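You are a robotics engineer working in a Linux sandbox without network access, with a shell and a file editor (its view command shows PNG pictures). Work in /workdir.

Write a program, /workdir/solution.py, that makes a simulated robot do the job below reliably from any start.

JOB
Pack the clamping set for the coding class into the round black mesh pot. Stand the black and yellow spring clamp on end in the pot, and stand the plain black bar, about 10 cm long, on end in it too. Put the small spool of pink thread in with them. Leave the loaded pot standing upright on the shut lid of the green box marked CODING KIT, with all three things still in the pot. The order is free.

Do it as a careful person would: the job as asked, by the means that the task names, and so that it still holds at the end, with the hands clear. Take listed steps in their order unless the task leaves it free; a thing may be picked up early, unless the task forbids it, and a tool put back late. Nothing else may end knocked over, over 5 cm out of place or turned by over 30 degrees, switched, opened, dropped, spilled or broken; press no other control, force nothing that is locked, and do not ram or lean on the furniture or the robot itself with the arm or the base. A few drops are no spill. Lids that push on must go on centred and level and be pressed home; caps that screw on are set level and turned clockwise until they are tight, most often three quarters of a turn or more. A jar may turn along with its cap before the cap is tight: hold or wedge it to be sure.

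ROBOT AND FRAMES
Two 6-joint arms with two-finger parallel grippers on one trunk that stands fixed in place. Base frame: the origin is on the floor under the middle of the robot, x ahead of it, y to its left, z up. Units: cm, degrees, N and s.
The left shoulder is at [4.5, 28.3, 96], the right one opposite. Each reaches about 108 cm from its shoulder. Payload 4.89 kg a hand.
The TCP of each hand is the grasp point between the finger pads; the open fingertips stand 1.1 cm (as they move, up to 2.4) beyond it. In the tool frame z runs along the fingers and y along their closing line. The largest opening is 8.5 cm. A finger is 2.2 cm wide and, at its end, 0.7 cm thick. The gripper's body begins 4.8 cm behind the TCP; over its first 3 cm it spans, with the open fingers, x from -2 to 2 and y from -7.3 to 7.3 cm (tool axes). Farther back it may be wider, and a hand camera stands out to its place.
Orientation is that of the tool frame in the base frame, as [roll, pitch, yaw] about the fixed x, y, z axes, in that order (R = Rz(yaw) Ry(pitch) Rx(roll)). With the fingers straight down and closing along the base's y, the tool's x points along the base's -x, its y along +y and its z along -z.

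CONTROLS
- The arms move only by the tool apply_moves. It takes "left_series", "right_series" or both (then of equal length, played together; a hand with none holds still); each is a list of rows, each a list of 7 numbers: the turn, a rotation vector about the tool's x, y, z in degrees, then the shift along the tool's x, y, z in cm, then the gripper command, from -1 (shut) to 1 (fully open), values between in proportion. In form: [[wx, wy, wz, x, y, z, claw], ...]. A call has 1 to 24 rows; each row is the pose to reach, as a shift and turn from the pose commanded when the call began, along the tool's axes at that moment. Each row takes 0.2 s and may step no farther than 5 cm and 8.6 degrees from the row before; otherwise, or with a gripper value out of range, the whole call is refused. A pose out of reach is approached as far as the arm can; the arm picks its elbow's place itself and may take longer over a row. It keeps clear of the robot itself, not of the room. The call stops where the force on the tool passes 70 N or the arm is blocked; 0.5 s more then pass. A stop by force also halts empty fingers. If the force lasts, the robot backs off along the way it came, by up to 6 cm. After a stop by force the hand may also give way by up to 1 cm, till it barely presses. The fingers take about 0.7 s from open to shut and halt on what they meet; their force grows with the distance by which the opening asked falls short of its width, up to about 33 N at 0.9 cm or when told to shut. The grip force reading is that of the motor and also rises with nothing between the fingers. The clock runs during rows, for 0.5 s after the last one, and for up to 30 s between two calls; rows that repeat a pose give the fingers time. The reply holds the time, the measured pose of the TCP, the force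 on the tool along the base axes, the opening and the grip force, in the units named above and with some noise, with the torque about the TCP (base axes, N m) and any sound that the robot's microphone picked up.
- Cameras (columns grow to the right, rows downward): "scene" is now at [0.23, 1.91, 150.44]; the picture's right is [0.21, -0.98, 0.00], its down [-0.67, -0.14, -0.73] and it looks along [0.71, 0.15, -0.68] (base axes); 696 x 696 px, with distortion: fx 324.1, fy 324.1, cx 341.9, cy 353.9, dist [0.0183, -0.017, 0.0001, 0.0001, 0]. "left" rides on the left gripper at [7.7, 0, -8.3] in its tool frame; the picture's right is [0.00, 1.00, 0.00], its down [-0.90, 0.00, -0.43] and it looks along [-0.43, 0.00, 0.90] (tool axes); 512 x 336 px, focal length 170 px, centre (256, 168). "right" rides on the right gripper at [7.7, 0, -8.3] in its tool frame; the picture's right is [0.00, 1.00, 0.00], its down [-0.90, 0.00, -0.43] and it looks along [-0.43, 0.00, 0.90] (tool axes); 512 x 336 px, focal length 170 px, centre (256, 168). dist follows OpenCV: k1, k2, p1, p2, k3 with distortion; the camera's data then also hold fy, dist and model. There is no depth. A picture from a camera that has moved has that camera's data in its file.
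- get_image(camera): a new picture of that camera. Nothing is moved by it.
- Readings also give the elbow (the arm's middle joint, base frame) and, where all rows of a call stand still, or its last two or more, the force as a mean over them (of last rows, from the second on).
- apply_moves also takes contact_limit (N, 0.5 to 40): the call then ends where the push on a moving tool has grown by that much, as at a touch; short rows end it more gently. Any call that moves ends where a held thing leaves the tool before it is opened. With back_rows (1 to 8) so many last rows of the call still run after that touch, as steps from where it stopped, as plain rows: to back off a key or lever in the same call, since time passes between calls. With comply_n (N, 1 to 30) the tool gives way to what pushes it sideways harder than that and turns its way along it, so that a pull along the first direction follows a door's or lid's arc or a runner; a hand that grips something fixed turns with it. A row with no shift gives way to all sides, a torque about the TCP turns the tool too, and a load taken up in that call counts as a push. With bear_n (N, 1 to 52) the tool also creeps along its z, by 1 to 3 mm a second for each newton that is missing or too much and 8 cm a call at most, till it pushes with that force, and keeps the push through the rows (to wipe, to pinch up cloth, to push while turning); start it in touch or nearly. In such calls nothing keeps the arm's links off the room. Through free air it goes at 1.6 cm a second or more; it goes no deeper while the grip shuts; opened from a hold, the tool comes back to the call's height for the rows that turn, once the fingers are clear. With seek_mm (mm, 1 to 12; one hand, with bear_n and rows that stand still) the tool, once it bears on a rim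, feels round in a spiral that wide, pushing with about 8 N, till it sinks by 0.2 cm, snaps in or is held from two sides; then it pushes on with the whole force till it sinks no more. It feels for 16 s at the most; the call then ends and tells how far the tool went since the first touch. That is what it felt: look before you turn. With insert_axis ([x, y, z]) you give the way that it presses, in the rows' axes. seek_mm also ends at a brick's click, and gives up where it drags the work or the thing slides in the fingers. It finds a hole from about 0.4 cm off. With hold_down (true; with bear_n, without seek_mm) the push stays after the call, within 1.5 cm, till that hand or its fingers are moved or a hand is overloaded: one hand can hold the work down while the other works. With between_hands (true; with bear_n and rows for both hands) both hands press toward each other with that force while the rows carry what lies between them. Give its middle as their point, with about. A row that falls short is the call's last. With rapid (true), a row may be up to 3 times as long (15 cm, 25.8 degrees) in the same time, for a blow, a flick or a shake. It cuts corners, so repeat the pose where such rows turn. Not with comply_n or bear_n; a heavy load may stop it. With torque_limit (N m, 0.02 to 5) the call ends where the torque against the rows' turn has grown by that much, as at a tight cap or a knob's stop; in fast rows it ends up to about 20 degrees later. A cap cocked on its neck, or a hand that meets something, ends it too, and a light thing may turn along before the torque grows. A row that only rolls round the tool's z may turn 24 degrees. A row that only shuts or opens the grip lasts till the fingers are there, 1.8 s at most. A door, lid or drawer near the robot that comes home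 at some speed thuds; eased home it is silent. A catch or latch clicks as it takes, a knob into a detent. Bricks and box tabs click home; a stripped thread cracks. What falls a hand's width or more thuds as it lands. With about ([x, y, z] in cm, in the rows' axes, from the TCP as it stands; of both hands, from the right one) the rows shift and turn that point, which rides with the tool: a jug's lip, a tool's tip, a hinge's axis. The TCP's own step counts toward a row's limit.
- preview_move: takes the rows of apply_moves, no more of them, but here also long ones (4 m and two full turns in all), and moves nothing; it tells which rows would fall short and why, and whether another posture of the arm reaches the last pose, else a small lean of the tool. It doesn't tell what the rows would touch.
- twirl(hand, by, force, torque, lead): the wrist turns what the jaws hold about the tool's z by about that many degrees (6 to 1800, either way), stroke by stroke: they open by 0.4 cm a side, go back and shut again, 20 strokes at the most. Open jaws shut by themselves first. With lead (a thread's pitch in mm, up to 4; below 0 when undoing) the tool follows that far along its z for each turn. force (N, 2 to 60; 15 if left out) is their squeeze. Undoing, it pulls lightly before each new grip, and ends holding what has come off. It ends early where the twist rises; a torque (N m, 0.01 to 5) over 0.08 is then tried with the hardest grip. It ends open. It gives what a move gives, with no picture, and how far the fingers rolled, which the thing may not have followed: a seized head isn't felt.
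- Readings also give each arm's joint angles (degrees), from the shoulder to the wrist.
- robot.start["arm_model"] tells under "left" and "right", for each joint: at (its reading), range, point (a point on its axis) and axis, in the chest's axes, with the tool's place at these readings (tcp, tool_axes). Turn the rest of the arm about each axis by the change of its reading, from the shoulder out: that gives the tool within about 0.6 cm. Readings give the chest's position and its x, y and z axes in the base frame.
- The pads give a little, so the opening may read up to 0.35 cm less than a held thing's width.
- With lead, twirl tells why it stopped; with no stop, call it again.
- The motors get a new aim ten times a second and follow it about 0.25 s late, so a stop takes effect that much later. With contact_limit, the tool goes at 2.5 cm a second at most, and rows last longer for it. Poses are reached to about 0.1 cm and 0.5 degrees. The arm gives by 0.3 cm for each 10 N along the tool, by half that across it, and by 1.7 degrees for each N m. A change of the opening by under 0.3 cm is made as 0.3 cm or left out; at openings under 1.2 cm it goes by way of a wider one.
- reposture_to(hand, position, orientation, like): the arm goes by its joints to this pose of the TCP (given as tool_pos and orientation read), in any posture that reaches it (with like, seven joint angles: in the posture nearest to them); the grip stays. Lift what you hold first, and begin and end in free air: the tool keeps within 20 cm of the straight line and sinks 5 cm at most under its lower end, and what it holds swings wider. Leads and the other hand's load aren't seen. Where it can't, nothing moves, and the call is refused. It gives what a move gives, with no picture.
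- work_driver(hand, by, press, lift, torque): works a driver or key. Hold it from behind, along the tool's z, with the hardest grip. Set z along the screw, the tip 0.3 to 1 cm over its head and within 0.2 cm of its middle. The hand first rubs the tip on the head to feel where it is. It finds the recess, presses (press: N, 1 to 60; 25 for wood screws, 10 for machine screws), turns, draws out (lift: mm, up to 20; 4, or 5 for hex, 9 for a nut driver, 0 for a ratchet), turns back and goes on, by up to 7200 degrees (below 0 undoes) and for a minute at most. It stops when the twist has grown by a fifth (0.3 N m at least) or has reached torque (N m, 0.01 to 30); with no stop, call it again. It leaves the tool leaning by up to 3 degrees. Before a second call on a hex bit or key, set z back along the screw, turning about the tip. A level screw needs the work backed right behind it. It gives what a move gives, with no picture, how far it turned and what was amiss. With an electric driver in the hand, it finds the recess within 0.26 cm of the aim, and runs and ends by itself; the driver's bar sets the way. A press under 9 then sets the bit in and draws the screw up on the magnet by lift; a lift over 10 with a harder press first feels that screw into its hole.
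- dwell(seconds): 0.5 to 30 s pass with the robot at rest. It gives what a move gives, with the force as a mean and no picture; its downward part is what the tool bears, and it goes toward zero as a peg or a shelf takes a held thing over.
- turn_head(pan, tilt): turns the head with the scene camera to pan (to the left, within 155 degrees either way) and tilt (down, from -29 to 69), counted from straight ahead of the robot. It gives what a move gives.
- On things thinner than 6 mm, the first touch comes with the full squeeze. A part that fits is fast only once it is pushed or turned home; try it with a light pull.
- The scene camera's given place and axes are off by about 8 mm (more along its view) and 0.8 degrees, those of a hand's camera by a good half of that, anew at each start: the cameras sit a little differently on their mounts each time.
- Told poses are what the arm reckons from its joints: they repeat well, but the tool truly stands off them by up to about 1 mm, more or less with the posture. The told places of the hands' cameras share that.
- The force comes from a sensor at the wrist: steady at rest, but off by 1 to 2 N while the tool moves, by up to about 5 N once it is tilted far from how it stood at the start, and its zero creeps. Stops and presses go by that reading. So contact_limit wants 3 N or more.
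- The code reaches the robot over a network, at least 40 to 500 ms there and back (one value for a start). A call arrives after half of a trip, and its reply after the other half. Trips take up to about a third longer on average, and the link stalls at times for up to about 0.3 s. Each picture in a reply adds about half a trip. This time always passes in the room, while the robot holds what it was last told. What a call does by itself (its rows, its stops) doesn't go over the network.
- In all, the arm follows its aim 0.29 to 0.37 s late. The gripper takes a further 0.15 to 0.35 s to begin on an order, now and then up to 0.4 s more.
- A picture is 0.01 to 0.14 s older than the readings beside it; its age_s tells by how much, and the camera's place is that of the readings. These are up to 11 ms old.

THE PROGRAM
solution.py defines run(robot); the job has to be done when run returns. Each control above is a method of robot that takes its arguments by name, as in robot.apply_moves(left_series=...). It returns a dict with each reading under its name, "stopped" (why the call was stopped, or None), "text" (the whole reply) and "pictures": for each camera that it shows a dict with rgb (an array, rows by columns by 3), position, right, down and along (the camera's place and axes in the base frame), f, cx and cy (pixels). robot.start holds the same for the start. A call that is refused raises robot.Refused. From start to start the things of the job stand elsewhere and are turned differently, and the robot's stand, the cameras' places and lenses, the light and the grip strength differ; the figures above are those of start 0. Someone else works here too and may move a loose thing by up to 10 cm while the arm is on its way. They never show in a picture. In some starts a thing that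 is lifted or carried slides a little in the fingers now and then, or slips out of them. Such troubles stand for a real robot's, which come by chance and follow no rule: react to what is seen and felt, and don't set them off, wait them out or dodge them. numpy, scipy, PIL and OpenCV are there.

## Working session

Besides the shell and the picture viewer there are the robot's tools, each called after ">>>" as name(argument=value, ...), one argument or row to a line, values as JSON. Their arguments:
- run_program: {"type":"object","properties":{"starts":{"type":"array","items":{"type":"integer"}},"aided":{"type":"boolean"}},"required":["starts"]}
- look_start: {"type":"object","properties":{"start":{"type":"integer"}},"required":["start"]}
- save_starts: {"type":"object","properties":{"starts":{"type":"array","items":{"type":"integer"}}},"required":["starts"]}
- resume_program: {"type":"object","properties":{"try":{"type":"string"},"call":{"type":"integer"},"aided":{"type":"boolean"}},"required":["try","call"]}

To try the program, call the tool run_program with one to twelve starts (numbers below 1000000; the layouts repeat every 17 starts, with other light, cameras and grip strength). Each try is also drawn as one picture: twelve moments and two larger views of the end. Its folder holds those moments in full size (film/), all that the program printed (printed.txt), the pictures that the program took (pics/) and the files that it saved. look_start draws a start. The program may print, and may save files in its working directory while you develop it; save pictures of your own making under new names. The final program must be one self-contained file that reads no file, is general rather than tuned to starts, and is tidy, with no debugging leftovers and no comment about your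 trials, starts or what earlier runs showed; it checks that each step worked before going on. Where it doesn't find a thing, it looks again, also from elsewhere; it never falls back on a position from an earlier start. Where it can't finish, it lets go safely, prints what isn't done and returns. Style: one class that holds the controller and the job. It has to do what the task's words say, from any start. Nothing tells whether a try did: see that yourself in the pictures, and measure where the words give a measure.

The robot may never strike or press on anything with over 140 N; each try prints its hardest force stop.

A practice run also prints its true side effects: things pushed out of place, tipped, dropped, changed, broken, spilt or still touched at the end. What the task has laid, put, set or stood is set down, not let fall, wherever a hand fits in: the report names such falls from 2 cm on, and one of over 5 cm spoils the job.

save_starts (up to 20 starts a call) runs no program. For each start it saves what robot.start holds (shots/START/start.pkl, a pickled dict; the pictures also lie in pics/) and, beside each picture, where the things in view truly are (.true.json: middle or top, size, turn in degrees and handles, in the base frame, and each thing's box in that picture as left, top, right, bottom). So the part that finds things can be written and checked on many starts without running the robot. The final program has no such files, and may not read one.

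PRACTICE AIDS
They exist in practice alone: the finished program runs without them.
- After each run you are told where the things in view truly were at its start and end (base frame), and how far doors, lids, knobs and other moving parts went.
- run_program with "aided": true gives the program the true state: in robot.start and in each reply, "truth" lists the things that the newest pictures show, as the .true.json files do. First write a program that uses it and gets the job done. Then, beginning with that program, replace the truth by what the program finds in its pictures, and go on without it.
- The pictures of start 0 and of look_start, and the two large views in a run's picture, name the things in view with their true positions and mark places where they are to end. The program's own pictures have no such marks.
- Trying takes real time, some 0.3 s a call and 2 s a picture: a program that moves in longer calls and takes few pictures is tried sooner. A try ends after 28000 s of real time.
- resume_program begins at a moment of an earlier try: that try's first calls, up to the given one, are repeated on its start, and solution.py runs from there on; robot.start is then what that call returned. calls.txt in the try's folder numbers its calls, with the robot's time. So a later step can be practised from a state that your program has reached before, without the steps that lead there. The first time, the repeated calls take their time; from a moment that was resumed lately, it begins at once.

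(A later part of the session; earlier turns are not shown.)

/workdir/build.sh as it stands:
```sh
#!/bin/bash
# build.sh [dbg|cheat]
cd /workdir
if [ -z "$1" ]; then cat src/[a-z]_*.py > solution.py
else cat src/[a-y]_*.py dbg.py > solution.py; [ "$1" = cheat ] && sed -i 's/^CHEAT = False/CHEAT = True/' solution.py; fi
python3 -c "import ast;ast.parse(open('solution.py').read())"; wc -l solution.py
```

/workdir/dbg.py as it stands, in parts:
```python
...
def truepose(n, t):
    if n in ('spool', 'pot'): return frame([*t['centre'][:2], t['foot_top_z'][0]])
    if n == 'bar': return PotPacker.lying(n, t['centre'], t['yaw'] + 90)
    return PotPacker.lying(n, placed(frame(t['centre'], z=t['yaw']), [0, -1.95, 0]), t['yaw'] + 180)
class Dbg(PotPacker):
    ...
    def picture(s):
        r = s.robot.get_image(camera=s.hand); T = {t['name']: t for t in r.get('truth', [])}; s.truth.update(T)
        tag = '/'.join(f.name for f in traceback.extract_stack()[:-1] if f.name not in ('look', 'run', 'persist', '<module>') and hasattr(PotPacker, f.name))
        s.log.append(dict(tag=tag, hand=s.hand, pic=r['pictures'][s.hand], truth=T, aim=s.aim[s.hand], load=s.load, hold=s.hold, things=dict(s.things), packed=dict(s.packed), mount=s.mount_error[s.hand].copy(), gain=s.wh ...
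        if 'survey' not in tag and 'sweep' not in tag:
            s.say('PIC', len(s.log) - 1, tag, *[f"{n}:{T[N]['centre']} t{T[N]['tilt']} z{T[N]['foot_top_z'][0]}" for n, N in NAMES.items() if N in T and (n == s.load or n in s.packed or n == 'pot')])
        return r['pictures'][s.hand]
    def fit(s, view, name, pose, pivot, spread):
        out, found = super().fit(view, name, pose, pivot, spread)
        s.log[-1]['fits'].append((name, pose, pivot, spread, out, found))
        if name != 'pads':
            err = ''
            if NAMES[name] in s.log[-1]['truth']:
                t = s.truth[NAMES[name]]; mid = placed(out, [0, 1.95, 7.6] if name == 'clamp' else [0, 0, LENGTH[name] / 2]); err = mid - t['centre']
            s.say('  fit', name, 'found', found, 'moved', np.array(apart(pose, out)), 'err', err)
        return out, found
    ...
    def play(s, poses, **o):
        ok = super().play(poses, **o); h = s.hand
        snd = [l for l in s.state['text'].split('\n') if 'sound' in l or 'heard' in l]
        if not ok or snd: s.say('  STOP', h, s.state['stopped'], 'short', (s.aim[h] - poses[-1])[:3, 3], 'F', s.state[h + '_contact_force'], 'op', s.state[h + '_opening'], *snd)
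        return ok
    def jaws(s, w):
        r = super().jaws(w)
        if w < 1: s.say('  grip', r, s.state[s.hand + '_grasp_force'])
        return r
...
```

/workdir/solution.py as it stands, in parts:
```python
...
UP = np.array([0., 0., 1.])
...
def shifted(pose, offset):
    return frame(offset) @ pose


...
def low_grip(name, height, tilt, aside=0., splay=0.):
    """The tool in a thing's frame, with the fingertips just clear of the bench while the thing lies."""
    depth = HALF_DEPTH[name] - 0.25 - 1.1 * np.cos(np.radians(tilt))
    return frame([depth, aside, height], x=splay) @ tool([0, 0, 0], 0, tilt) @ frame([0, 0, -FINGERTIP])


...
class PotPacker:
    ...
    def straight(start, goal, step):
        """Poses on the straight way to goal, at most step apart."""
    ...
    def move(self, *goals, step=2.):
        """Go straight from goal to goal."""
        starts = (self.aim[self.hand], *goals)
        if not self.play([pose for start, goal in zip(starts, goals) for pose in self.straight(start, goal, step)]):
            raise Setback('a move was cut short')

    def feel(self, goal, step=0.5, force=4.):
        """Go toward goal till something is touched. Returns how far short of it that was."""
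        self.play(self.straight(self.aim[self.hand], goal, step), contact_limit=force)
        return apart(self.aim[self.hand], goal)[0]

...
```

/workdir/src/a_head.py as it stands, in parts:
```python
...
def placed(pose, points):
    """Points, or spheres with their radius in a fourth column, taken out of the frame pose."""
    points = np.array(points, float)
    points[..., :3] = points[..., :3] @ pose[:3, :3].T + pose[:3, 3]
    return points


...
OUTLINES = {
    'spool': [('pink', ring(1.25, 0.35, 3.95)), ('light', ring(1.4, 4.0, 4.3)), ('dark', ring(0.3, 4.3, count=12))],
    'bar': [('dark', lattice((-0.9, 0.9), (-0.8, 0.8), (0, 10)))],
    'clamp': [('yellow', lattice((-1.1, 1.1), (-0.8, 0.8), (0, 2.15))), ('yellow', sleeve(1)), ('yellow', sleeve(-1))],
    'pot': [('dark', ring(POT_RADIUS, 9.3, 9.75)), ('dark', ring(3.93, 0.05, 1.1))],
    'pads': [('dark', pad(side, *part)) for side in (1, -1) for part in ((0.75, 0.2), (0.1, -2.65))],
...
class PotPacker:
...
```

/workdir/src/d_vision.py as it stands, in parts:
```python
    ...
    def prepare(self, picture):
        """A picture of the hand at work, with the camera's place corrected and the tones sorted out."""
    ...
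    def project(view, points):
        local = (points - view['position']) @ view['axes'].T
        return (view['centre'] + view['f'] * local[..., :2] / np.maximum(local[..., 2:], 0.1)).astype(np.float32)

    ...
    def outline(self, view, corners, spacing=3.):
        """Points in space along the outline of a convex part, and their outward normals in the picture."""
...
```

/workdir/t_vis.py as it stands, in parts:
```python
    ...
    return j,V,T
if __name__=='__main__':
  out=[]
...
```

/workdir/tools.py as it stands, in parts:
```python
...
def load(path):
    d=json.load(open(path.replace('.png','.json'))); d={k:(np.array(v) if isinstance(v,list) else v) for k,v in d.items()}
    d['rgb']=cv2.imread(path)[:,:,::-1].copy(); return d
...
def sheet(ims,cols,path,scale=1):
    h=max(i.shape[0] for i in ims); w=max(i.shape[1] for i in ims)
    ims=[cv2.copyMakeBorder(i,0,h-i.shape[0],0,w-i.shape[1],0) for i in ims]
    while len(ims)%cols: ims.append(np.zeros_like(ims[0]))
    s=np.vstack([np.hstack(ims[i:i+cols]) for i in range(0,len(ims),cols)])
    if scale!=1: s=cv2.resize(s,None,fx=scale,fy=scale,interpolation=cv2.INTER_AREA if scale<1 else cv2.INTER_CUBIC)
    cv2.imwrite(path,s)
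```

```bash
cd /workdir
cut -c1-260 runs/008_start0/trace.txt; echo; cut -c1-260 runs/008_start1/trace.txt | tail -32
```

```text
  51.0 survey lid [90.34, 10.77, 107.0] true [92.0, 11.3, 103.4] mount [-0.38, 0.02, 0.51] [0.44, 0.09, 0.73]
  51.0 plan spool left tilt 16.0 slot 12.0 cpu 0.54
  63.2 PIC 17 pack/take pot:[68.0, 9.0, 86.4] t0 z81.5
  63.2   fit spool found [0.5, 0.84, 1.0] moved [0.18, 0.0] err [0.05, -0.13, 0.05]
  65.9 PIC 18 pack/take pot:[68.0, 9.0, 86.4] t0 z81.5
  65.9   fit spool found [0.54, 0.89, 1.0] moved [0.19, 0.0] err [0.22, -0.05, 0.05]
  72.1   grip 2.77 33.1
  74.9 PIC 19 pack spool:[53.9, 17.3, 96.6] t0 z94.4 pot:[68.0, 9.0, 86.4] t0 z81.5
  74.9   fit spool found [0.6, 0.97, 1.0] moved [0.53, 2.87] err [0.51, -0.07, -0.31]
  74.9 plan spool left tilt 13.15 slot 12.0 cpu 0.3
  78.2 PIC 20 pack/overlook spool:[70.0, 18.6, 101.7] t6 z99.4 pot:[68.0, 9.0, 86.4] t0 z81.5
  78.2   fit spool found [0.57, 1.0, 1.0] moved [0.17, 3.65] err [0.65, 0.06, -0.51]
  78.2   fit pot found [0.44, 0.62] moved [0.52, 0.0] err [0.01, -0.18, 0.0]
  89.8   STOP left stopped in row 7 (left hand): the force on the tool changed by as much as was asked; the commanded pose now lies on the row's line, as far along as the tool got short [-0.03, -0.07, 0.29] F [0.2, 0.6, 0.9] op 2.77
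  89.8 PIC 21 pack spool:[69.5, 9.1, 86.0] t2 z83.8 pot:[68.0, 9.0, 86.4] t0 z81.5
  96.2 PIC 22 pack/overlook spool:[69.5, 9.0, 84.0] t0 z81.9 pot:[68.0, 8.7, 86.4] t0 z81.5
  96.2   fit pot found [0.5, 0.59] moved [0.28, 0.0] err [-0.14, -0.12, 0.0]
  96.2 plan bar right tilt 46.0 slot -65.0 cpu 0.11
 108.0 PIC 23 pack/take spool:[69.5, 9.0, 84.0] t0 z81.9 pot:[68.0, 8.7, 86.4] t0 z81.5
 108.0   fit bar found [0.98] moved [0.33, 2.28] err [-0.09, 0.18, 0.0]
 110.6 PIC 24 pack/take spool:[69.5, 9.0, 84.0] t0 z81.9 pot:[68.0, 8.7, 86.4] t0 z81.5
 110.6   fit bar found [0.79] moved [0.01, 0.14] err [-0.08, 0.18, 0.0]
 117.0   grip 1.59 32.7
 119.8 PIC 25 pack spool:[69.5, 9.0, 84.0] t0 z81.9 pot:[68.0, 8.7, 86.4] t0 z81.5 bar:[58.9, -5.3, 95.4] t0 z94.5
 119.8   fit bar found [0.94] moved [0.67, 3.16] err [0.07, -0.12, -0.31]
 119.8 plan bar right tilt 42.84 slot -65.0 cpu 0.06
 125.9 PIC 26 pack/overlook spool:[69.5, 9.0, 84.0] t0 z81.9 pot:[68.0, 8.7, 86.4] t0 z81.5 bar:[69.6, 17.7, 100.4] t54 z95.8
 125.9   fit bar found [0.54] moved [0.15, 0.62] err [0.06, -0.07, -0.4]
 125.9   fit pot found [0.47, 0.57] moved [0.21, 0.0] err [0.02, 0.01, 0.0]
 137.0   STOP right stopped in row 5 (right hand): the force on the tool changed by as much as was asked; the commanded pose now lies on the row's line, as far along as the tool got short [0.02, 0.06, 2.95] F [0.5, 0.0, -0.6] op 1.59
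 141.8   STOP right stopped in row 5 (right hand): the force on the tool changed by as much as was asked; the commanded pose now lies on the row's line, as far along as the tool got short [0.03, -0.06, 2.96] F [0.6, -0.5, -0.1] op 1.59
 150.5   STOP right stopped in row 9 (right hand): the force on the tool changed by as much as was asked; the commanded pose now lies on the row's line, as far along as the tool got short [-0.03, 0.1, 0.73] F [0.9, -0.3, -0.7] op 1.59
 150.5 PIC 27 pack spool:[69.5, 9.0, 84.0] t0 z81.9 pot:[68.0, 8.7, 86.4] t0 z81.5 bar:[68.4, 6.6, 86.9] t87 z81.9
 156.7 PIC 28 pack/overlook spool:[69.5, 9.0, 84.0] t0 z81.9 pot:[68.0, 8.7, 86.4] t0 z81.5 bar:[68.3, 6.8, 86.9] t90 z81.9
 156.7   fit pot found [0.54, 0.5] moved [0.17, 0.0] err [-0.12, -0.08, 0.0]
 156.7 plan clamp left tilt 55.87 slot -30.0 cpu 0.05
 167.9 PIC 29 pack/take spool:[69.5, 9.0, 84.0] t0 z81.9 pot:[68.0, 8.7, 86.4] t0 z81.5 bar:[68.3, 6.8, 86.9] t90 z81.9
 167.9   fit clamp found [0.8, 0.78, 0.83] moved [0.35, 0.94] err [-3.49, 2.05, 0.0]
 170.6 PIC 30 pack/take spool:[69.5, 9.0, 84.0] t0 z81.9 pot:[68.0, 8.7, 86.4] t0 z81.5 bar:[68.3, 6.8, 86.9] t90 z81.9
 170.6   fit clamp found [0.59, 0.57, 0.61] moved [0.11, 0.68] err [-3.55, 1.96, 0.0]
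 177.1   grip 1.48 32.0
 179.9 PIC 31 pack spool:[69.5, 9.0, 84.0] t0 z81.9 pot:[68.0, 8.7, 86.4] t0 z81.5 bar:[68.3, 6.8, 86.9] t90 z81.9 clamp:[51.8, 31.5, 90.3] t35 z85.0
 179.9   fit clamp found [0.0, 0.92, 0.0] moved [0.31, 5.74] err [-3.55, 0.26, 5.41]
 179.9 plan clamp left tilt 55.87 slot -30.0 cpu 0.02
 185.6 PIC 32 pack/overlook spool:[69.5, 9.0, 84.0] t0 z81.9 pot:[68.0, 8.7, 86.4] t0 z81.5 bar:[68.3, 6.8, 86.9] t90 z81.9 clamp:[71.4, 12.8, 96.6] t79 z88.7
 185.6   fit clamp found [0.0, 0.9, 0.0] moved [0.62, 3.37] err [-1.98, 5.0, 3.18]
 185.6   fit pot found [0.53, 0.51] moved [0.08, 0.0] err [-0.11, -0.17, 0.0]
 195.8   STOP left stopped in row 7 (left hand): the force on the tool changed by as much as was asked; the commanded pose now lies on the row's line, as far along as the tool got short [0.1, 0.12, 1.84] F [-0.1, 1.2, -0.4] op 1.41
 199.6   STOP left stopped in row 7 (left hand): the force on the tool changed by as much as was asked; the commanded pose now lies on the row's line, as far along as the tool got short [0.13, -0.08, 1.7] F [-0.3, 1.4, -0.5] op 1.41
 203.5   STOP left stopped in row 7 (left hand): the force on the tool changed by as much as was asked; the commanded pose now lies on the row's line, as far along as the tool got short [-0.05, -0.2, 1.46] F [0.0, 1.0, -0.5] op 1.41
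 210.8 PIC 33 pack spool:[67.7, 9.3, 84.0] t0 z81.9 pot:[66.2, 8.9, 86.4] t0 z81.5 bar:[66.6, 7.0, 86.9] t90 z81.9 clamp:[70.9, 4.8, 89.7] t121 z82.5
 217.5 PIC 34 pack/overlook spool:[67.7, 9.3, 84.0] t0 z81.9 pot:[66.1, 8.9, 86.4] t0 z81.5 bar:[66.6, 7.0, 86.9] t90 z81.9 clamp:[70.8, 5.1, 88.7] t118 z81.3
 217.5   fit pot found [0.7, 0.5] moved [2.02, 0.0] err [-0.21, -0.11, 0.0]
 223.9 PIC 35 shelve/take spool:[67.7, 9.3, 84.0] t0 z81.9 pot:[66.1, 8.9, 86.4] t0 z81.5 bar:[66.6, 7.0, 86.9] t90 z81.9 clamp:[70.8, 5.1, 88.7] t118 z81.3
 223.9   fit pot found [0.19, 0.63] moved [0.07, 0.0] err [-0.21, -0.18, 0.0]
 223.9   CHEAT pot
 227.5 PIC 36 shelve/take spool:[67.7, 9.3, 84.0] t0 z81.9 pot:[66.1, 8.9, 86.4] t0 z81.5 bar:[66.6, 7.0, 86.9] t90 z81.9 clamp:[70.8, 5.1, 88.7] t118 z81.3
 227.5   fit pot found [0.29, 0.64] moved [0.14, 0.0] err [-0.07, -0.12, 0.0]
 236.0   grip 7.92 32.8
 246.2 PIC 37 shelve spool:[91.7, 11.9, 114.5] t1 z112.3 pot:[90.4, 10.9, 116.8] t1 z111.9 bar:[91.6, 9.3, 117.4] t91 z112.3 clamp:[65.4, 5.8, 82.7] t178 z81.4
 253.2   STOP left stopped in row 20 (left hand): the force on the tool changed by as much as was asked; the commanded pose now lies on the row's line, as far along as the tool got short [-0.08, 0.04, 2.84] F [1.2, 1.1, 1.5] op 7.81
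 257.6 PIC 38 shelve spool:[91.6, 11.8, 109.2] t0 z107.1 pot:[90.4, 10.9, 111.6] t0 z106.7 bar:[91.6, 9.3, 112.1] t90 z107.1 clamp:[65.4, 5.8, 82.7] t178 z81.4
 260.5 PIC 39 shelve spool:[91.6, 11.8, 109.2] t0 z107.1 pot:[90.4, 10.9, 111.6] t0 z106.7 bar:[91.6, 9.3, 112.1] t90 z107.1 clamp:[65.4, 5.8, 82.7] t178 z81.4

 124.5   STOP right stopped in row 5 (right hand): the force on the tool changed by as much as was asked; the commanded pose now lies on the row's line, as far along as the tool got short [-0.04, 0.06, 2.99] F [2.2, 2.4, -0.5] op 1.6
 132.2   STOP right stopped in row 10 (right hand): the force on the tool changed by as much as was asked; the commanded pose now lies on the row's line, as far along as the tool got short [-0.03, -0.01, 0.88] F [2.7, 2.8, 0.4] op 1.6
 132.2 PIC 27 pack spool:[70.6, -2.7, 84.0] t0 z81.9 pot:[69.4, -3.4, 86.4] t0 z81.5 bar:[71.0, -5.2, 86.9] t92 z81.9
 138.1 PIC 28 pack/overlook spool:[70.6, -2.7, 84.0] t0 z81.9 pot:[69.4, -3.4, 86.4] t0 z81.5 bar:[71.2, -5.3, 86.9] t90 z81.9
 138.1   fit pot found [0.5, 0.61] moved [0.24, 0.0] err [-0.15, -0.2, 0.0]
 138.1 plan clamp left tilt 55.87 slot -10.0 cpu 0.07
 148.3 PIC 29 pack/take spool:[70.6, -2.7, 84.0] t0 z81.9 pot:[69.4, -3.4, 86.4] t0 z81.5 bar:[71.2, -5.3, 86.9] t90 z81.9
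 148.3   fit clamp found [0.74, 0.83, 0.71] moved [0.92, 2.23] err [-3.87, -1.34, 0.0]
 150.5 PIC 30 pack/take spool:[70.6, -2.7, 84.0] t0 z81.9 pot:[69.4, -3.4, 86.4] t0 z81.5 bar:[71.2, -5.3, 86.9] t90 z81.9
 150.5   fit clamp found [0.61, 0.64, 0.6] moved [0.06, 0.44] err [-3.86, -1.37, 0.0]
 156.0   grip 1.51 40.8
 158.5 PIC 31 pack spool:[70.6, -2.7, 84.0] t0 z81.9 pot:[69.4, -3.4, 86.4] t0 z81.5 bar:[71.2, -5.3, 86.9] t90 z81.9 clamp:[59.5, 44.4, 95.8] t1 z94.4
 158.5   fit clamp found [0.45, 0.84, 0.44] moved [1.15, 7.32] err [-3.92, -1.32, -0.08]
 158.5 plan clamp left tilt 57.39 slot -10.0 cpu 0.01
 165.9 PIC 32 pack/overlook spool:[70.6, -2.7, 84.0] t0 z81.9 pot:[69.4, -3.4, 86.4] t0 z81.5 bar:[71.2, -5.3, 86.9] t90 z81.9 clamp:[66.1, -16.3, 99.4] t44 z93.1
 165.9   fit clamp found [0.5, 0.85, 0.51] moved [0.65, 3.92] err [1.38, 3.64, 0.24]
 165.9   fit pot found [0.34, 0.53] moved [0.28, 0.0] err [-0.1, 0.08, 0.0]
 180.0   STOP left stopped in row 10 (left hand): the force on the tool changed by as much as was asked; the commanded pose now lies on the row's line, as far along as the tool got short [-0.01, -0.0, 0.58] F [-0.3, -0.7, 0.7] op 1.48
 180.0 PIC 33 pack spool:[70.4, -2.5, 84.0] t0 z81.9 pot:[69.2, -3.2, 86.4] t0 z81.5 bar:[71.0, -5.1, 86.9] t90 z81.9 clamp:[67.6, -5.0, 89.6] t82 z81.9
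 185.6 PIC 34 pack/overlook spool:[70.4, -2.5, 84.0] t0 z81.9 pot:[69.2, -3.2, 86.4] t0 z81.5 bar:[71.0, -5.1, 86.9] t90 z81.9 clamp:[67.5, -5.0, 89.6] t83 z81.9
 185.6   fit pot found [0.34, 0.42] moved [0.41, 0.0] err [-0.26, 0.08, 0.0]
 197.7 PIC 35 shelve/take spool:[70.4, -2.5, 84.0] t0 z81.9 pot:[69.2, -3.2, 86.4] t0 z81.5 bar:[71.0, -5.1, 86.9] t90 z81.9 clamp:[67.5, -5.0, 89.6] t83 z81.9
 197.7   fit pot found [0.13, 0.57] moved [0.41, 0.0] err [0.04, -0.2, 0.0]
 197.7   CHEAT pot
 199.8 PIC 36 shelve/take spool:[70.4, -2.5, 84.0] t0 z81.9 pot:[69.2, -3.2, 86.4] t0 z81.5 bar:[71.0, -5.1, 86.9] t90 z81.9 clamp:[67.5, -5.0, 89.6] t83 z81.9
 199.8   fit pot found [0.15, 0.56] moved [0.15, 0.0] err [0.05, -0.14, 0.0]
 199.8   CHEAT pot
 207.3   grip 7.81 39.6
 216.6 PIC 37 shelve spool:[91.6, 1.1, 114.6] t0 z112.4 pot:[90.5, 0.2, 116.9] t0 z112.0 bar:[92.6, -1.4, 117.4] t90 z112.4 clamp:[89.1, -1.8, 120.1] t84 z112.4
 223.0   STOP right stopped in row 20 (right hand): the force on the tool changed by as much as was asked; the commanded pose now lies on the row's line, as far along as the tool got short [-0.09, 0.1, 2.65] F [0.5, 0.9, 0.3] op 7.81
 227.3 PIC 38 shelve spool:[91.7, 1.1, 109.2] t0 z107.1 pot:[90.6, 0.2, 111.6] t0 z106.7 bar:[92.7, -1.4, 112.1] t90 z107.1 clamp:[89.1, -1.9, 114.7] t84 z107.1
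 229.7 PIC 39 shelve spool:[91.7, 1.1, 109.2] t0 z107.1 pot:[90.6, 0.2, 111.6] t0 z106.7 bar:[92.7, -1.4, 112.1] t90 z107.1 clamp:[89.1, -1.9, 114.7] t84 z107.1
```

View /workdir/runs/008_start0/film.png

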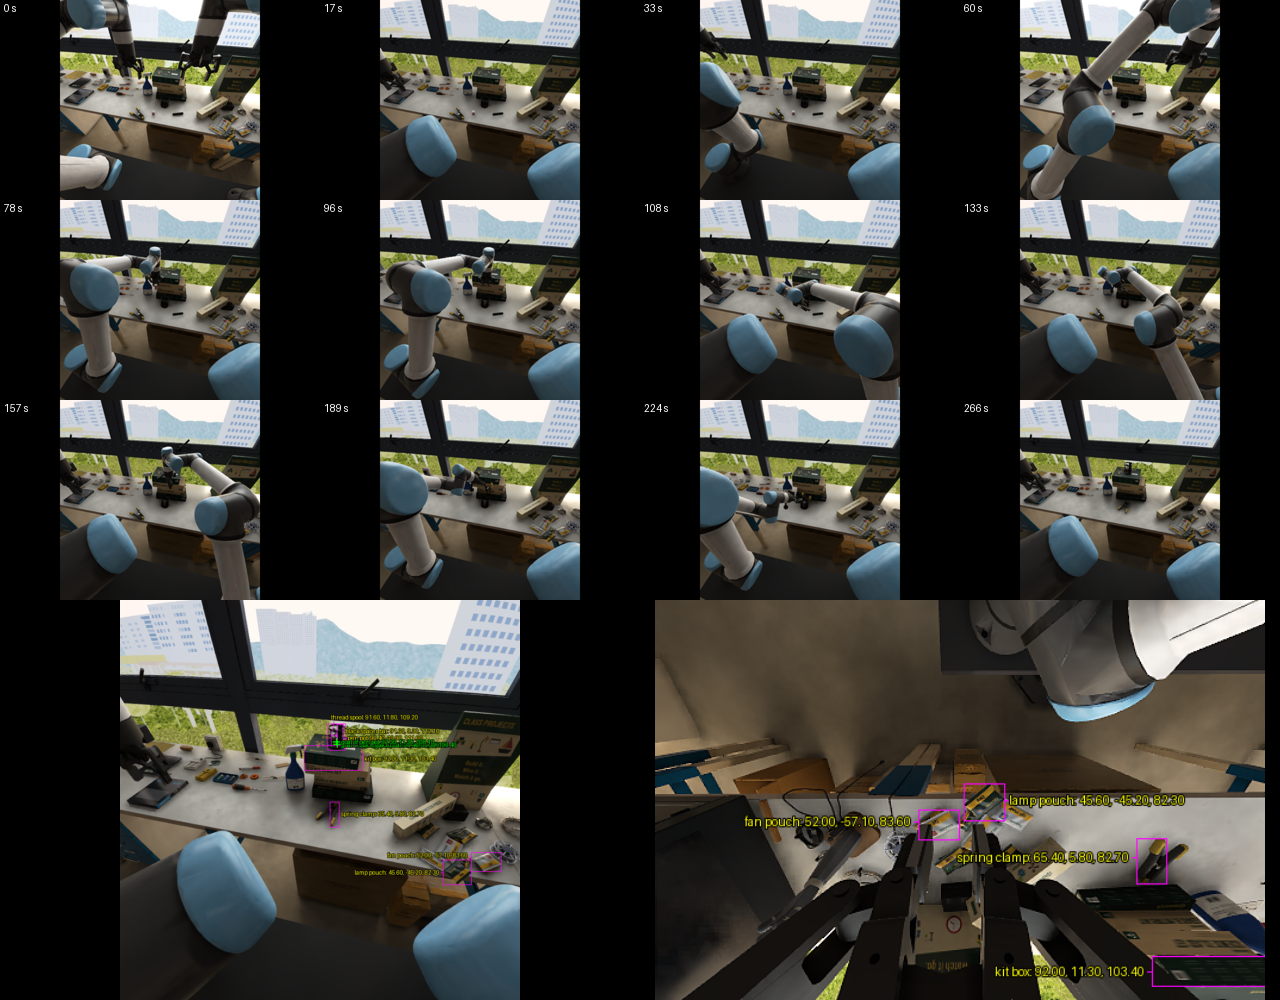

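```bash
cd /workdir && sed -i 's/\[0, 1.95, 7.6\] if name/[0, -1.95, 7.6] if name/' dbg.py && cat > vf.py <<'EOF'
# vf.py RUN cols scale idx[:fit]...   overlays of the logged fits; half<0 = whole picture
from t_vis import *
def view_of(j,e):
    j.hand=e['hand']; j.mount_error[j.hand]=e['mount']; j.white_gain[j.hand]=e['gain']; return j.prepare(e['pic'])
def draw(j,v,fits,sc,half=None,tone=None):
    im=(255*(v['rgb'][:,:,::-1]/255.)**.7).astype(np.uint8) if tone is None else cv2.cvtColor((np.clip(v[tone],0,1)*255).astype(np.uint8),8)
    im=cv2.resize(im,None,fx=sc,fy=sc,interpolation=cv2.INTER_CUBIC); allp=[]
    for name,pose in fits:
        for tone,c in OUTLINES[name]:
            P,N=j.outline(v,placed(pose,c)); p=j.project(v,P); allp.append(p)
            for q in p: cv2.circle(im,tuple(int(a) for a in (q+.5)*sc),1,(0,0,255) if tone!='pink' else (0,255,0),-1)
    if half is None: return im
    m=(np.vstack(allp).min(0)+np.vstack(allp).max(0))/2
    return cv2.getRectSubPix(im,(int(2*half*sc),int(2*half*sc)),tuple(float(a) for a in m*sc))
if __name__=='__main__':
    cols=int(sys.argv[1]); j=PotPacker(Fake); out=[]
    for a in sys.argv[2:]:
        if 'start' in a: L=pickle.load(open(f'runs/{a}/log.pkl','rb'))['log']; continue
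        if a[0]=='x': sc,*half=map(float,a[1:].split(',')); half=half[0] if half else None; continue
        i,*k=map(int,a.split(':')); e=L[i]; F=[(f[0],f[4]) for f in (e['fits'] if not k else [e['fits'][k[0]]])]
        im=draw(j,view_of(j,e),F,sc,half); cv2.putText(im,a,(5,18),0,.6,(0,0,255),2); out.append(im)
    sheet(out,cols,'v/a.png')
EOF
python3 vf.py 4 008_start0 x4.5,40 17 18 19 20:0 x2.25,80 20:1 24 25 26:0 x1.6,112 30 31 35 36; grep -h -A1 "clamp:" runs/008_start2/trace.txt | sed 's/spool:.*clamp:/clamp:/' | cut -c1-200 | head -8
```

```text
 145.8 PIC 31 pack clamp:[62.7, 49.7, 95.8] t2 z94.5
 145.8   fit clamp found [0.78, 0.78, 0.5] moved [0.31, 2.47] err [-3.12, 2.2, -0.61]
--
 150.3 PIC 32 pack/overlook clamp:[65.6, 7.7, 99.6] t44 z93.3
 150.3   fit clamp found [0.52, 0.85, 0.59] moved [0.39, 2.44] err [0.94, 3.69, 0.13]
--
 162.2 PIC 33 pack clamp:[65.6, 1.0, 89.6] t82 z81.9
 167.8 PIC 34 pack/overlook clamp:[65.5, 1.0, 89.6] t82 z81.9
```

View /workdir/v/a.png

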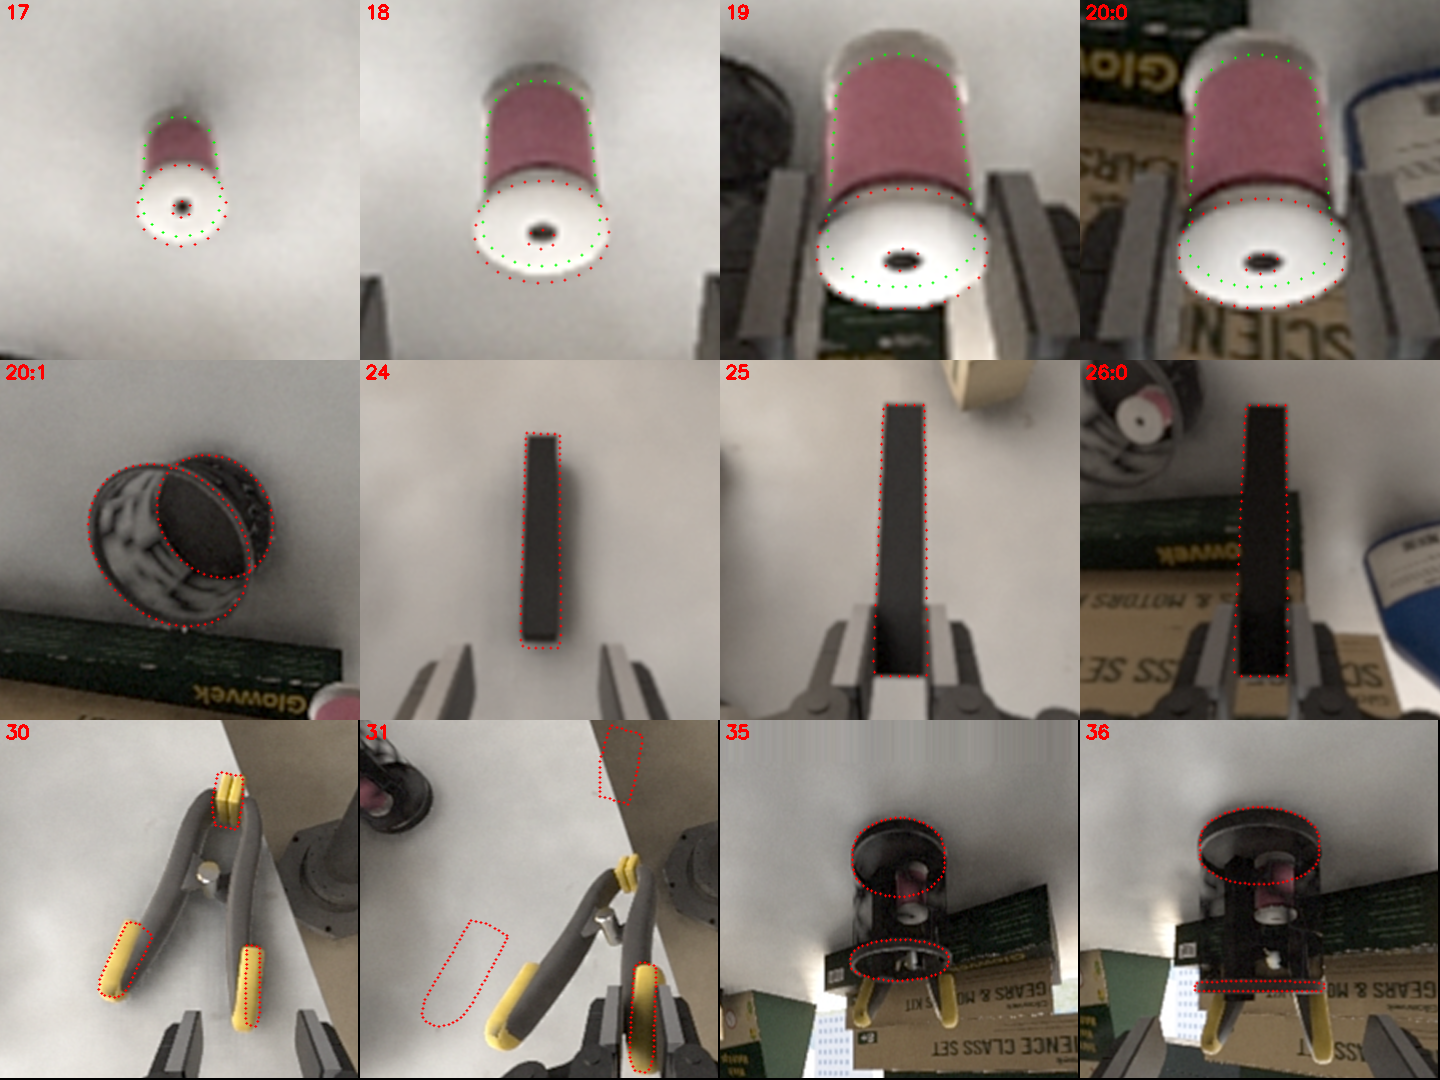

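```bash
cd /workdir && grep -n "" runs/008_start0/calls.txt | sed -n '84,100p' | cut -c1-150
cat > exp5.py <<'EOF'


def run(robot):
    j = Dbg(robot); j.hand = 'left'
    def tp():
        j.picture(); t = j.truth['spring clamp']; return t
    j.jaws(4.2)
    for height, aside, splay, tilt in ((12.3, 3.55, 12, 55), (11.2, 3.3, 12, 55), (11.2, 3.3, 15, 55), (12.3, 3.55, 12, 55), (11.0, 3.3, 15, 48), (11.2, 3.3, 15, 71), (12.3, 3.55, 12, 71), (12.3, 3.55, 15, 55), (12.3, 3.55, 18, 55)):
        t0 = tp(); C = truepose('clamp', t0); G = C @ low_grip('clamp', height, tilt, aside, -splay)
        j.move(shifted(G, 4 * UP)); j.feel(G); w = j.jaws(0); t1 = tp(); f = j.state['left_grasp_force']
        j.move(shifted(G, 6 * UP), step=1.5); robot.dwell(seconds=3); t2 = tp()
        print(height, aside, splay, tilt, 'w', w, f, 'turned', t1['yaw'] - t0['yaw'], np.round(np.subtract(t1['centre'], t0['centre']), 1), 'tilt', t2['tilt'], j.state['left_contact_force'])
        j.feel(G, force=6); j.jaws(4.2); j.move(shifted(G, 4 * UP))
EOF
cat src/[a-y]_*.py dbg.py exp5.py > solution.py
```

```text
84:84 150.9 s get_image
85:85 152.6 s apply_moves
86:86 154.6 s apply_moves
87:87 156.7 s apply_moves
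88:88 157.0 s get_image
89:89 162.7 s apply_moves
90:90 164.5 s apply_moves
91:91 167.9 s apply_moves
92:92 168.3 s get_image
93:93 170.6 s apply_moves
94:94 171.0 s get_image
95:95 172.5 s apply_moves
96:96 175.3 s apply_moves
97:97 177.1 s apply_moves
98:98 179.9 s apply_moves
99:99 180.2 s get_image
100:100 185.6 s apply_moves
```

>>> resume_program(
  try="008_start0",
  call=93,
  aided=true,
)

```text
start 0: the program crashed; ended at 181 s after 7 calls; force stops 0; side effects: none; picture: runs/009_start0/film.png
truly, at the start (base frame, cm): thread spool middle [53.9, 17.3, 83.6], turned -173.0 degrees; pen pot middle [68.0, 9.0, 86.4], turned 110.0 degrees; spring clamp middle [51.9, 29.7, 82.7], turned -121.0 degrees; black spacer bar middle [58.9, -5.3, 82.4], turned -159.0 degrees; kit box middle [92.0, 11.3, 103.4], turned -91.0 degrees
truly, at the end (base frame, cm): thread spool middle [69.5, 9.0, 84.0], turned -159.0 degrees; pen pot middle [68.0, 8.7, 86.4], turned 110.0 degrees; spring clamp middle [51.9, 32.0, 82.7], turned -120.0 degrees; black spacer bar middle [68.3, 6.8, 86.9], turned 25.0 degrees; kit box middle [92.0, 11.3, 103.4], turned -91.0 degrees; cross screwdriver middle [75.0, 57.0, 83.0], turned -84.0 degrees; spray bottle middle [82.8, 31.1, 95.0], turned 110.0 degrees; spray bottle trigger middle [84.0, 27.7, 104.0], turned to -0.0 degrees (shut 0.0, open 20.0); soldered prototype board middle [89.0, 47.0, 82.1], turned -76.0 degrees; lamp pouch middle [45.6, -45.2, 82.3], turned -48.0 degrees; printed gear middle [87.0, 60.0, 82.6], turned -90.0 degrees; fan pouch middle [52.0, -57.1, 83.6], turned -60.0 degrees
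truly, parts that move: spray bottle trigger turns from 0 (shut) to 20 (open) degrees: -0 at the start, -0 to -0 on the way, -0 at the end; science class set lid turns from 0 (shut) to 130 (open) degrees: -0 at the start, -0 to -0 on the way, -0 at the end; first circuits lid turns from 0 (shut) to 130 (open) degrees: -0 at the start, -0 to -0 on the way, -0 at the end; coding kit lid turns from 0 (shut) to 130 (open) degrees: -0 at the start, -0 to -0 on the way, -0 at the end; motors kit lid turns from 0 (shut) to 130 (open) degrees: -0 at the start, -0 to -0 on the way, -0 at the end
Traceback (most recent call last):
  File "solution.py", line 951, in run
    j.move(shifted(G, 6 * UP), step=1.5); robot.dwell(seconds=3); t2 = tp()
    ~~~~~~^^^^^^^^^^^^^^^^^^^^^^^^^^^^^^
  File "solution.py", line 293, in move
    raise Setback('a move was cut short')
<run_path>.Setback: a move was cut short
```

```bash
cd /workdir && cat > exp5.py <<'EOF'


def run(robot):
    j = Dbg(robot); j.hand = 'left'
    def tp():
        j.picture(); t = j.truth['spring clamp']; return t
    j.jaws(4.2)
    for height, aside, splay, tilt in ((12.3, 3.55, 12, 55), (11.2, 3.3, 12, 55), (11.2, 3.3, 15, 55), (12.3, -3.55, -12, 55), (11.0, 3.3, 15, 48), (11.2, 3.3, 15, 71), (12.3, 3.55, 12, 71), (12.3, 3.55, 15, 55), (12.3, 3.55, 18, 55)):
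        t0 = tp(); C = truepose('clamp', t0); G = C @ low_grip('clamp', height, tilt, aside, -splay)
        j.move(shifted(G, 4 * UP)); j.feel(G); tp(); w = j.jaws(0); t1 = tp(); f = j.state['left_grasp_force']
        ok = j.play(j.straight(G, shifted(G, 6 * UP), 1.5)); st = j.state['stopped']; robot.dwell(seconds=3); t2 = tp()
        print(height, aside, splay, tilt, 'w', w, f, 'turned', t1['yaw'] - t0['yaw'], np.round(np.subtract(t1['centre'], t0['centre']), 1), t1['tilt'], 'tilt', t2['tilt'], np.round(np.subtract(t2['centre'], t0['centre']), 1), j.state['left_contact_force'], j.state['left_opening'], st)
        j.feel(G, force=6); j.jaws(4.2); j.move(shifted(G, 4 * UP))
    pickle.dump(dict(log=j.log), open('log.pkl', 'wb'))
EOF
cat src/[a-y]_*.py dbg.py exp5.py > solution.py
```

```text
(no output)
```

>>> resume_program(
  try="008_start0",
  call=93,
  aided=true,
)

```text
start 0: the program ran to its end; ended at 362 s after 109 calls; force stops 0; side effects: none; picture: runs/010_start0/film.png
truly, at the start (base frame, cm): thread spool middle [53.9, 17.3, 83.6], turned -173.0 degrees; pen pot middle [68.0, 9.0, 86.4], turned 110.0 degrees; spring clamp middle [51.9, 29.7, 82.7], turned -121.0 degrees; black spacer bar middle [58.9, -5.3, 82.4], turned -159.0 degrees; kit box middle [92.0, 11.3, 103.4], turned -91.0 degrees
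truly, at the end (base frame, cm): thread spool middle [69.5, 9.0, 84.0], turned -159.0 degrees; pen pot middle [68.0, 8.7, 86.4], turned 110.0 degrees; spring clamp middle [51.9, 30.4, 82.7], turned -112.0 degrees; black spacer bar middle [68.3, 6.8, 86.9], turned 25.0 degrees; kit box middle [92.0, 11.3, 103.4], turned -91.0 degrees; cross screwdriver middle [75.0, 57.0, 83.0], turned -84.0 degrees; spray bottle middle [82.8, 31.1, 95.0], turned 110.0 degrees; spray bottle trigger middle [84.0, 27.7, 104.0], turned to -0.0 degrees (shut 0.0, open 20.0); soldered prototype board middle [89.0, 47.0, 82.1], turned -76.0 degrees; lamp pouch middle [45.6, -45.2, 82.3], turned -48.0 degrees; printed gear middle [87.0, 60.0, 82.6], turned -90.0 degrees; fan pouch middle [52.0, -57.1, 83.6], turned -60.0 degrees
truly, parts that move: spray bottle trigger turns from 0 (shut) to 20 (open) degrees: -0 at the start, -0 to -0 on the way, -0 at the end; first circuits lid turns from 0 (shut) to 130 (open) degrees: -0 at the start, -0 to -0 on the way, -0 at the end; science class set lid turns from 0 (shut) to 130 (open) degrees: -0 at the start, -0 to -0 on the way, -0 at the end
12.3 3.55 12 55 w 1.48 32.6 turned -1.0 [-0.2 -0.1  0.1] 2 tilt 2 [-0.3 -0.1  6.1] [-1.1, 0.2, -0.3] 1.48 None
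11.2 3.3 12 55 w 1.55 33.0 turned 0.0 [-0.1  0.1  0.2] 3 tilt 3 [-0.2  0.   6.1] [-1.1, 0.3, -0.6] 1.55 None
11.2 3.3 15 55 w 1.55 33.0 turned 1.0 [0.  0.1 0.1] 2 tilt 2 [-0.3  1.4  0. ] [-1.0, 0.1, 0.3] 0.0 stopped in row 5 (left hand): the held thing left the tool; the commanded pose is now the measured one
12.3 -3.55 -12 55 w 1.48 32.6 turned 2.0 [ 0.6 -0.5  0. ] 3 tilt 3 [ 0.6 -0.5  5.8] [-1.1, 0.1, -0.9] 1.48 None
11.0 3.3 15 48 w 1.55 32.8 turned 2.0 [-0.1  0.1  0.1] 2 tilt 2 [-0.1  0.1  6.1] [-1.4, 0.9, -0.2] 1.55 None
11.2 3.3 15 71 w 1.59 32.7 turned 0.0 [-0.1  0.   0.1] 2 tilt 1 [-0.2  0.   6.1] [-0.7, 0.2, -1.0] 1.59 None
12.3 3.55 12 71 w 1.55 33.0 turned 0.0 [-0.2  0.   0.1] 1 tilt 1 [-0.2  0.   6. ] [-0.8, 0.2, -0.8] 1.55 None
12.3 3.55 15 55 w 1.48 33.3 turned 1.0 [0.  0.  0.1] 1 tilt 1 [-0.1  0.   6. ] [-1.1, 0.6, -0.6] 1.48 None
12.3 3.55 18 55 w 1.52 33.1 turned 1.0 [0.  0.1 0.1] 1 tilt 1 [0.  0.1 6. ] [-0.8, 0.9, -0.2] 1.52 None
```

```bash
cd /workdir && python3 vf.py 3 008_start1 x0.92 21 22 27 28 32 33 34 37 38 39 008_start2 34 39
```

```text
(no output)
```

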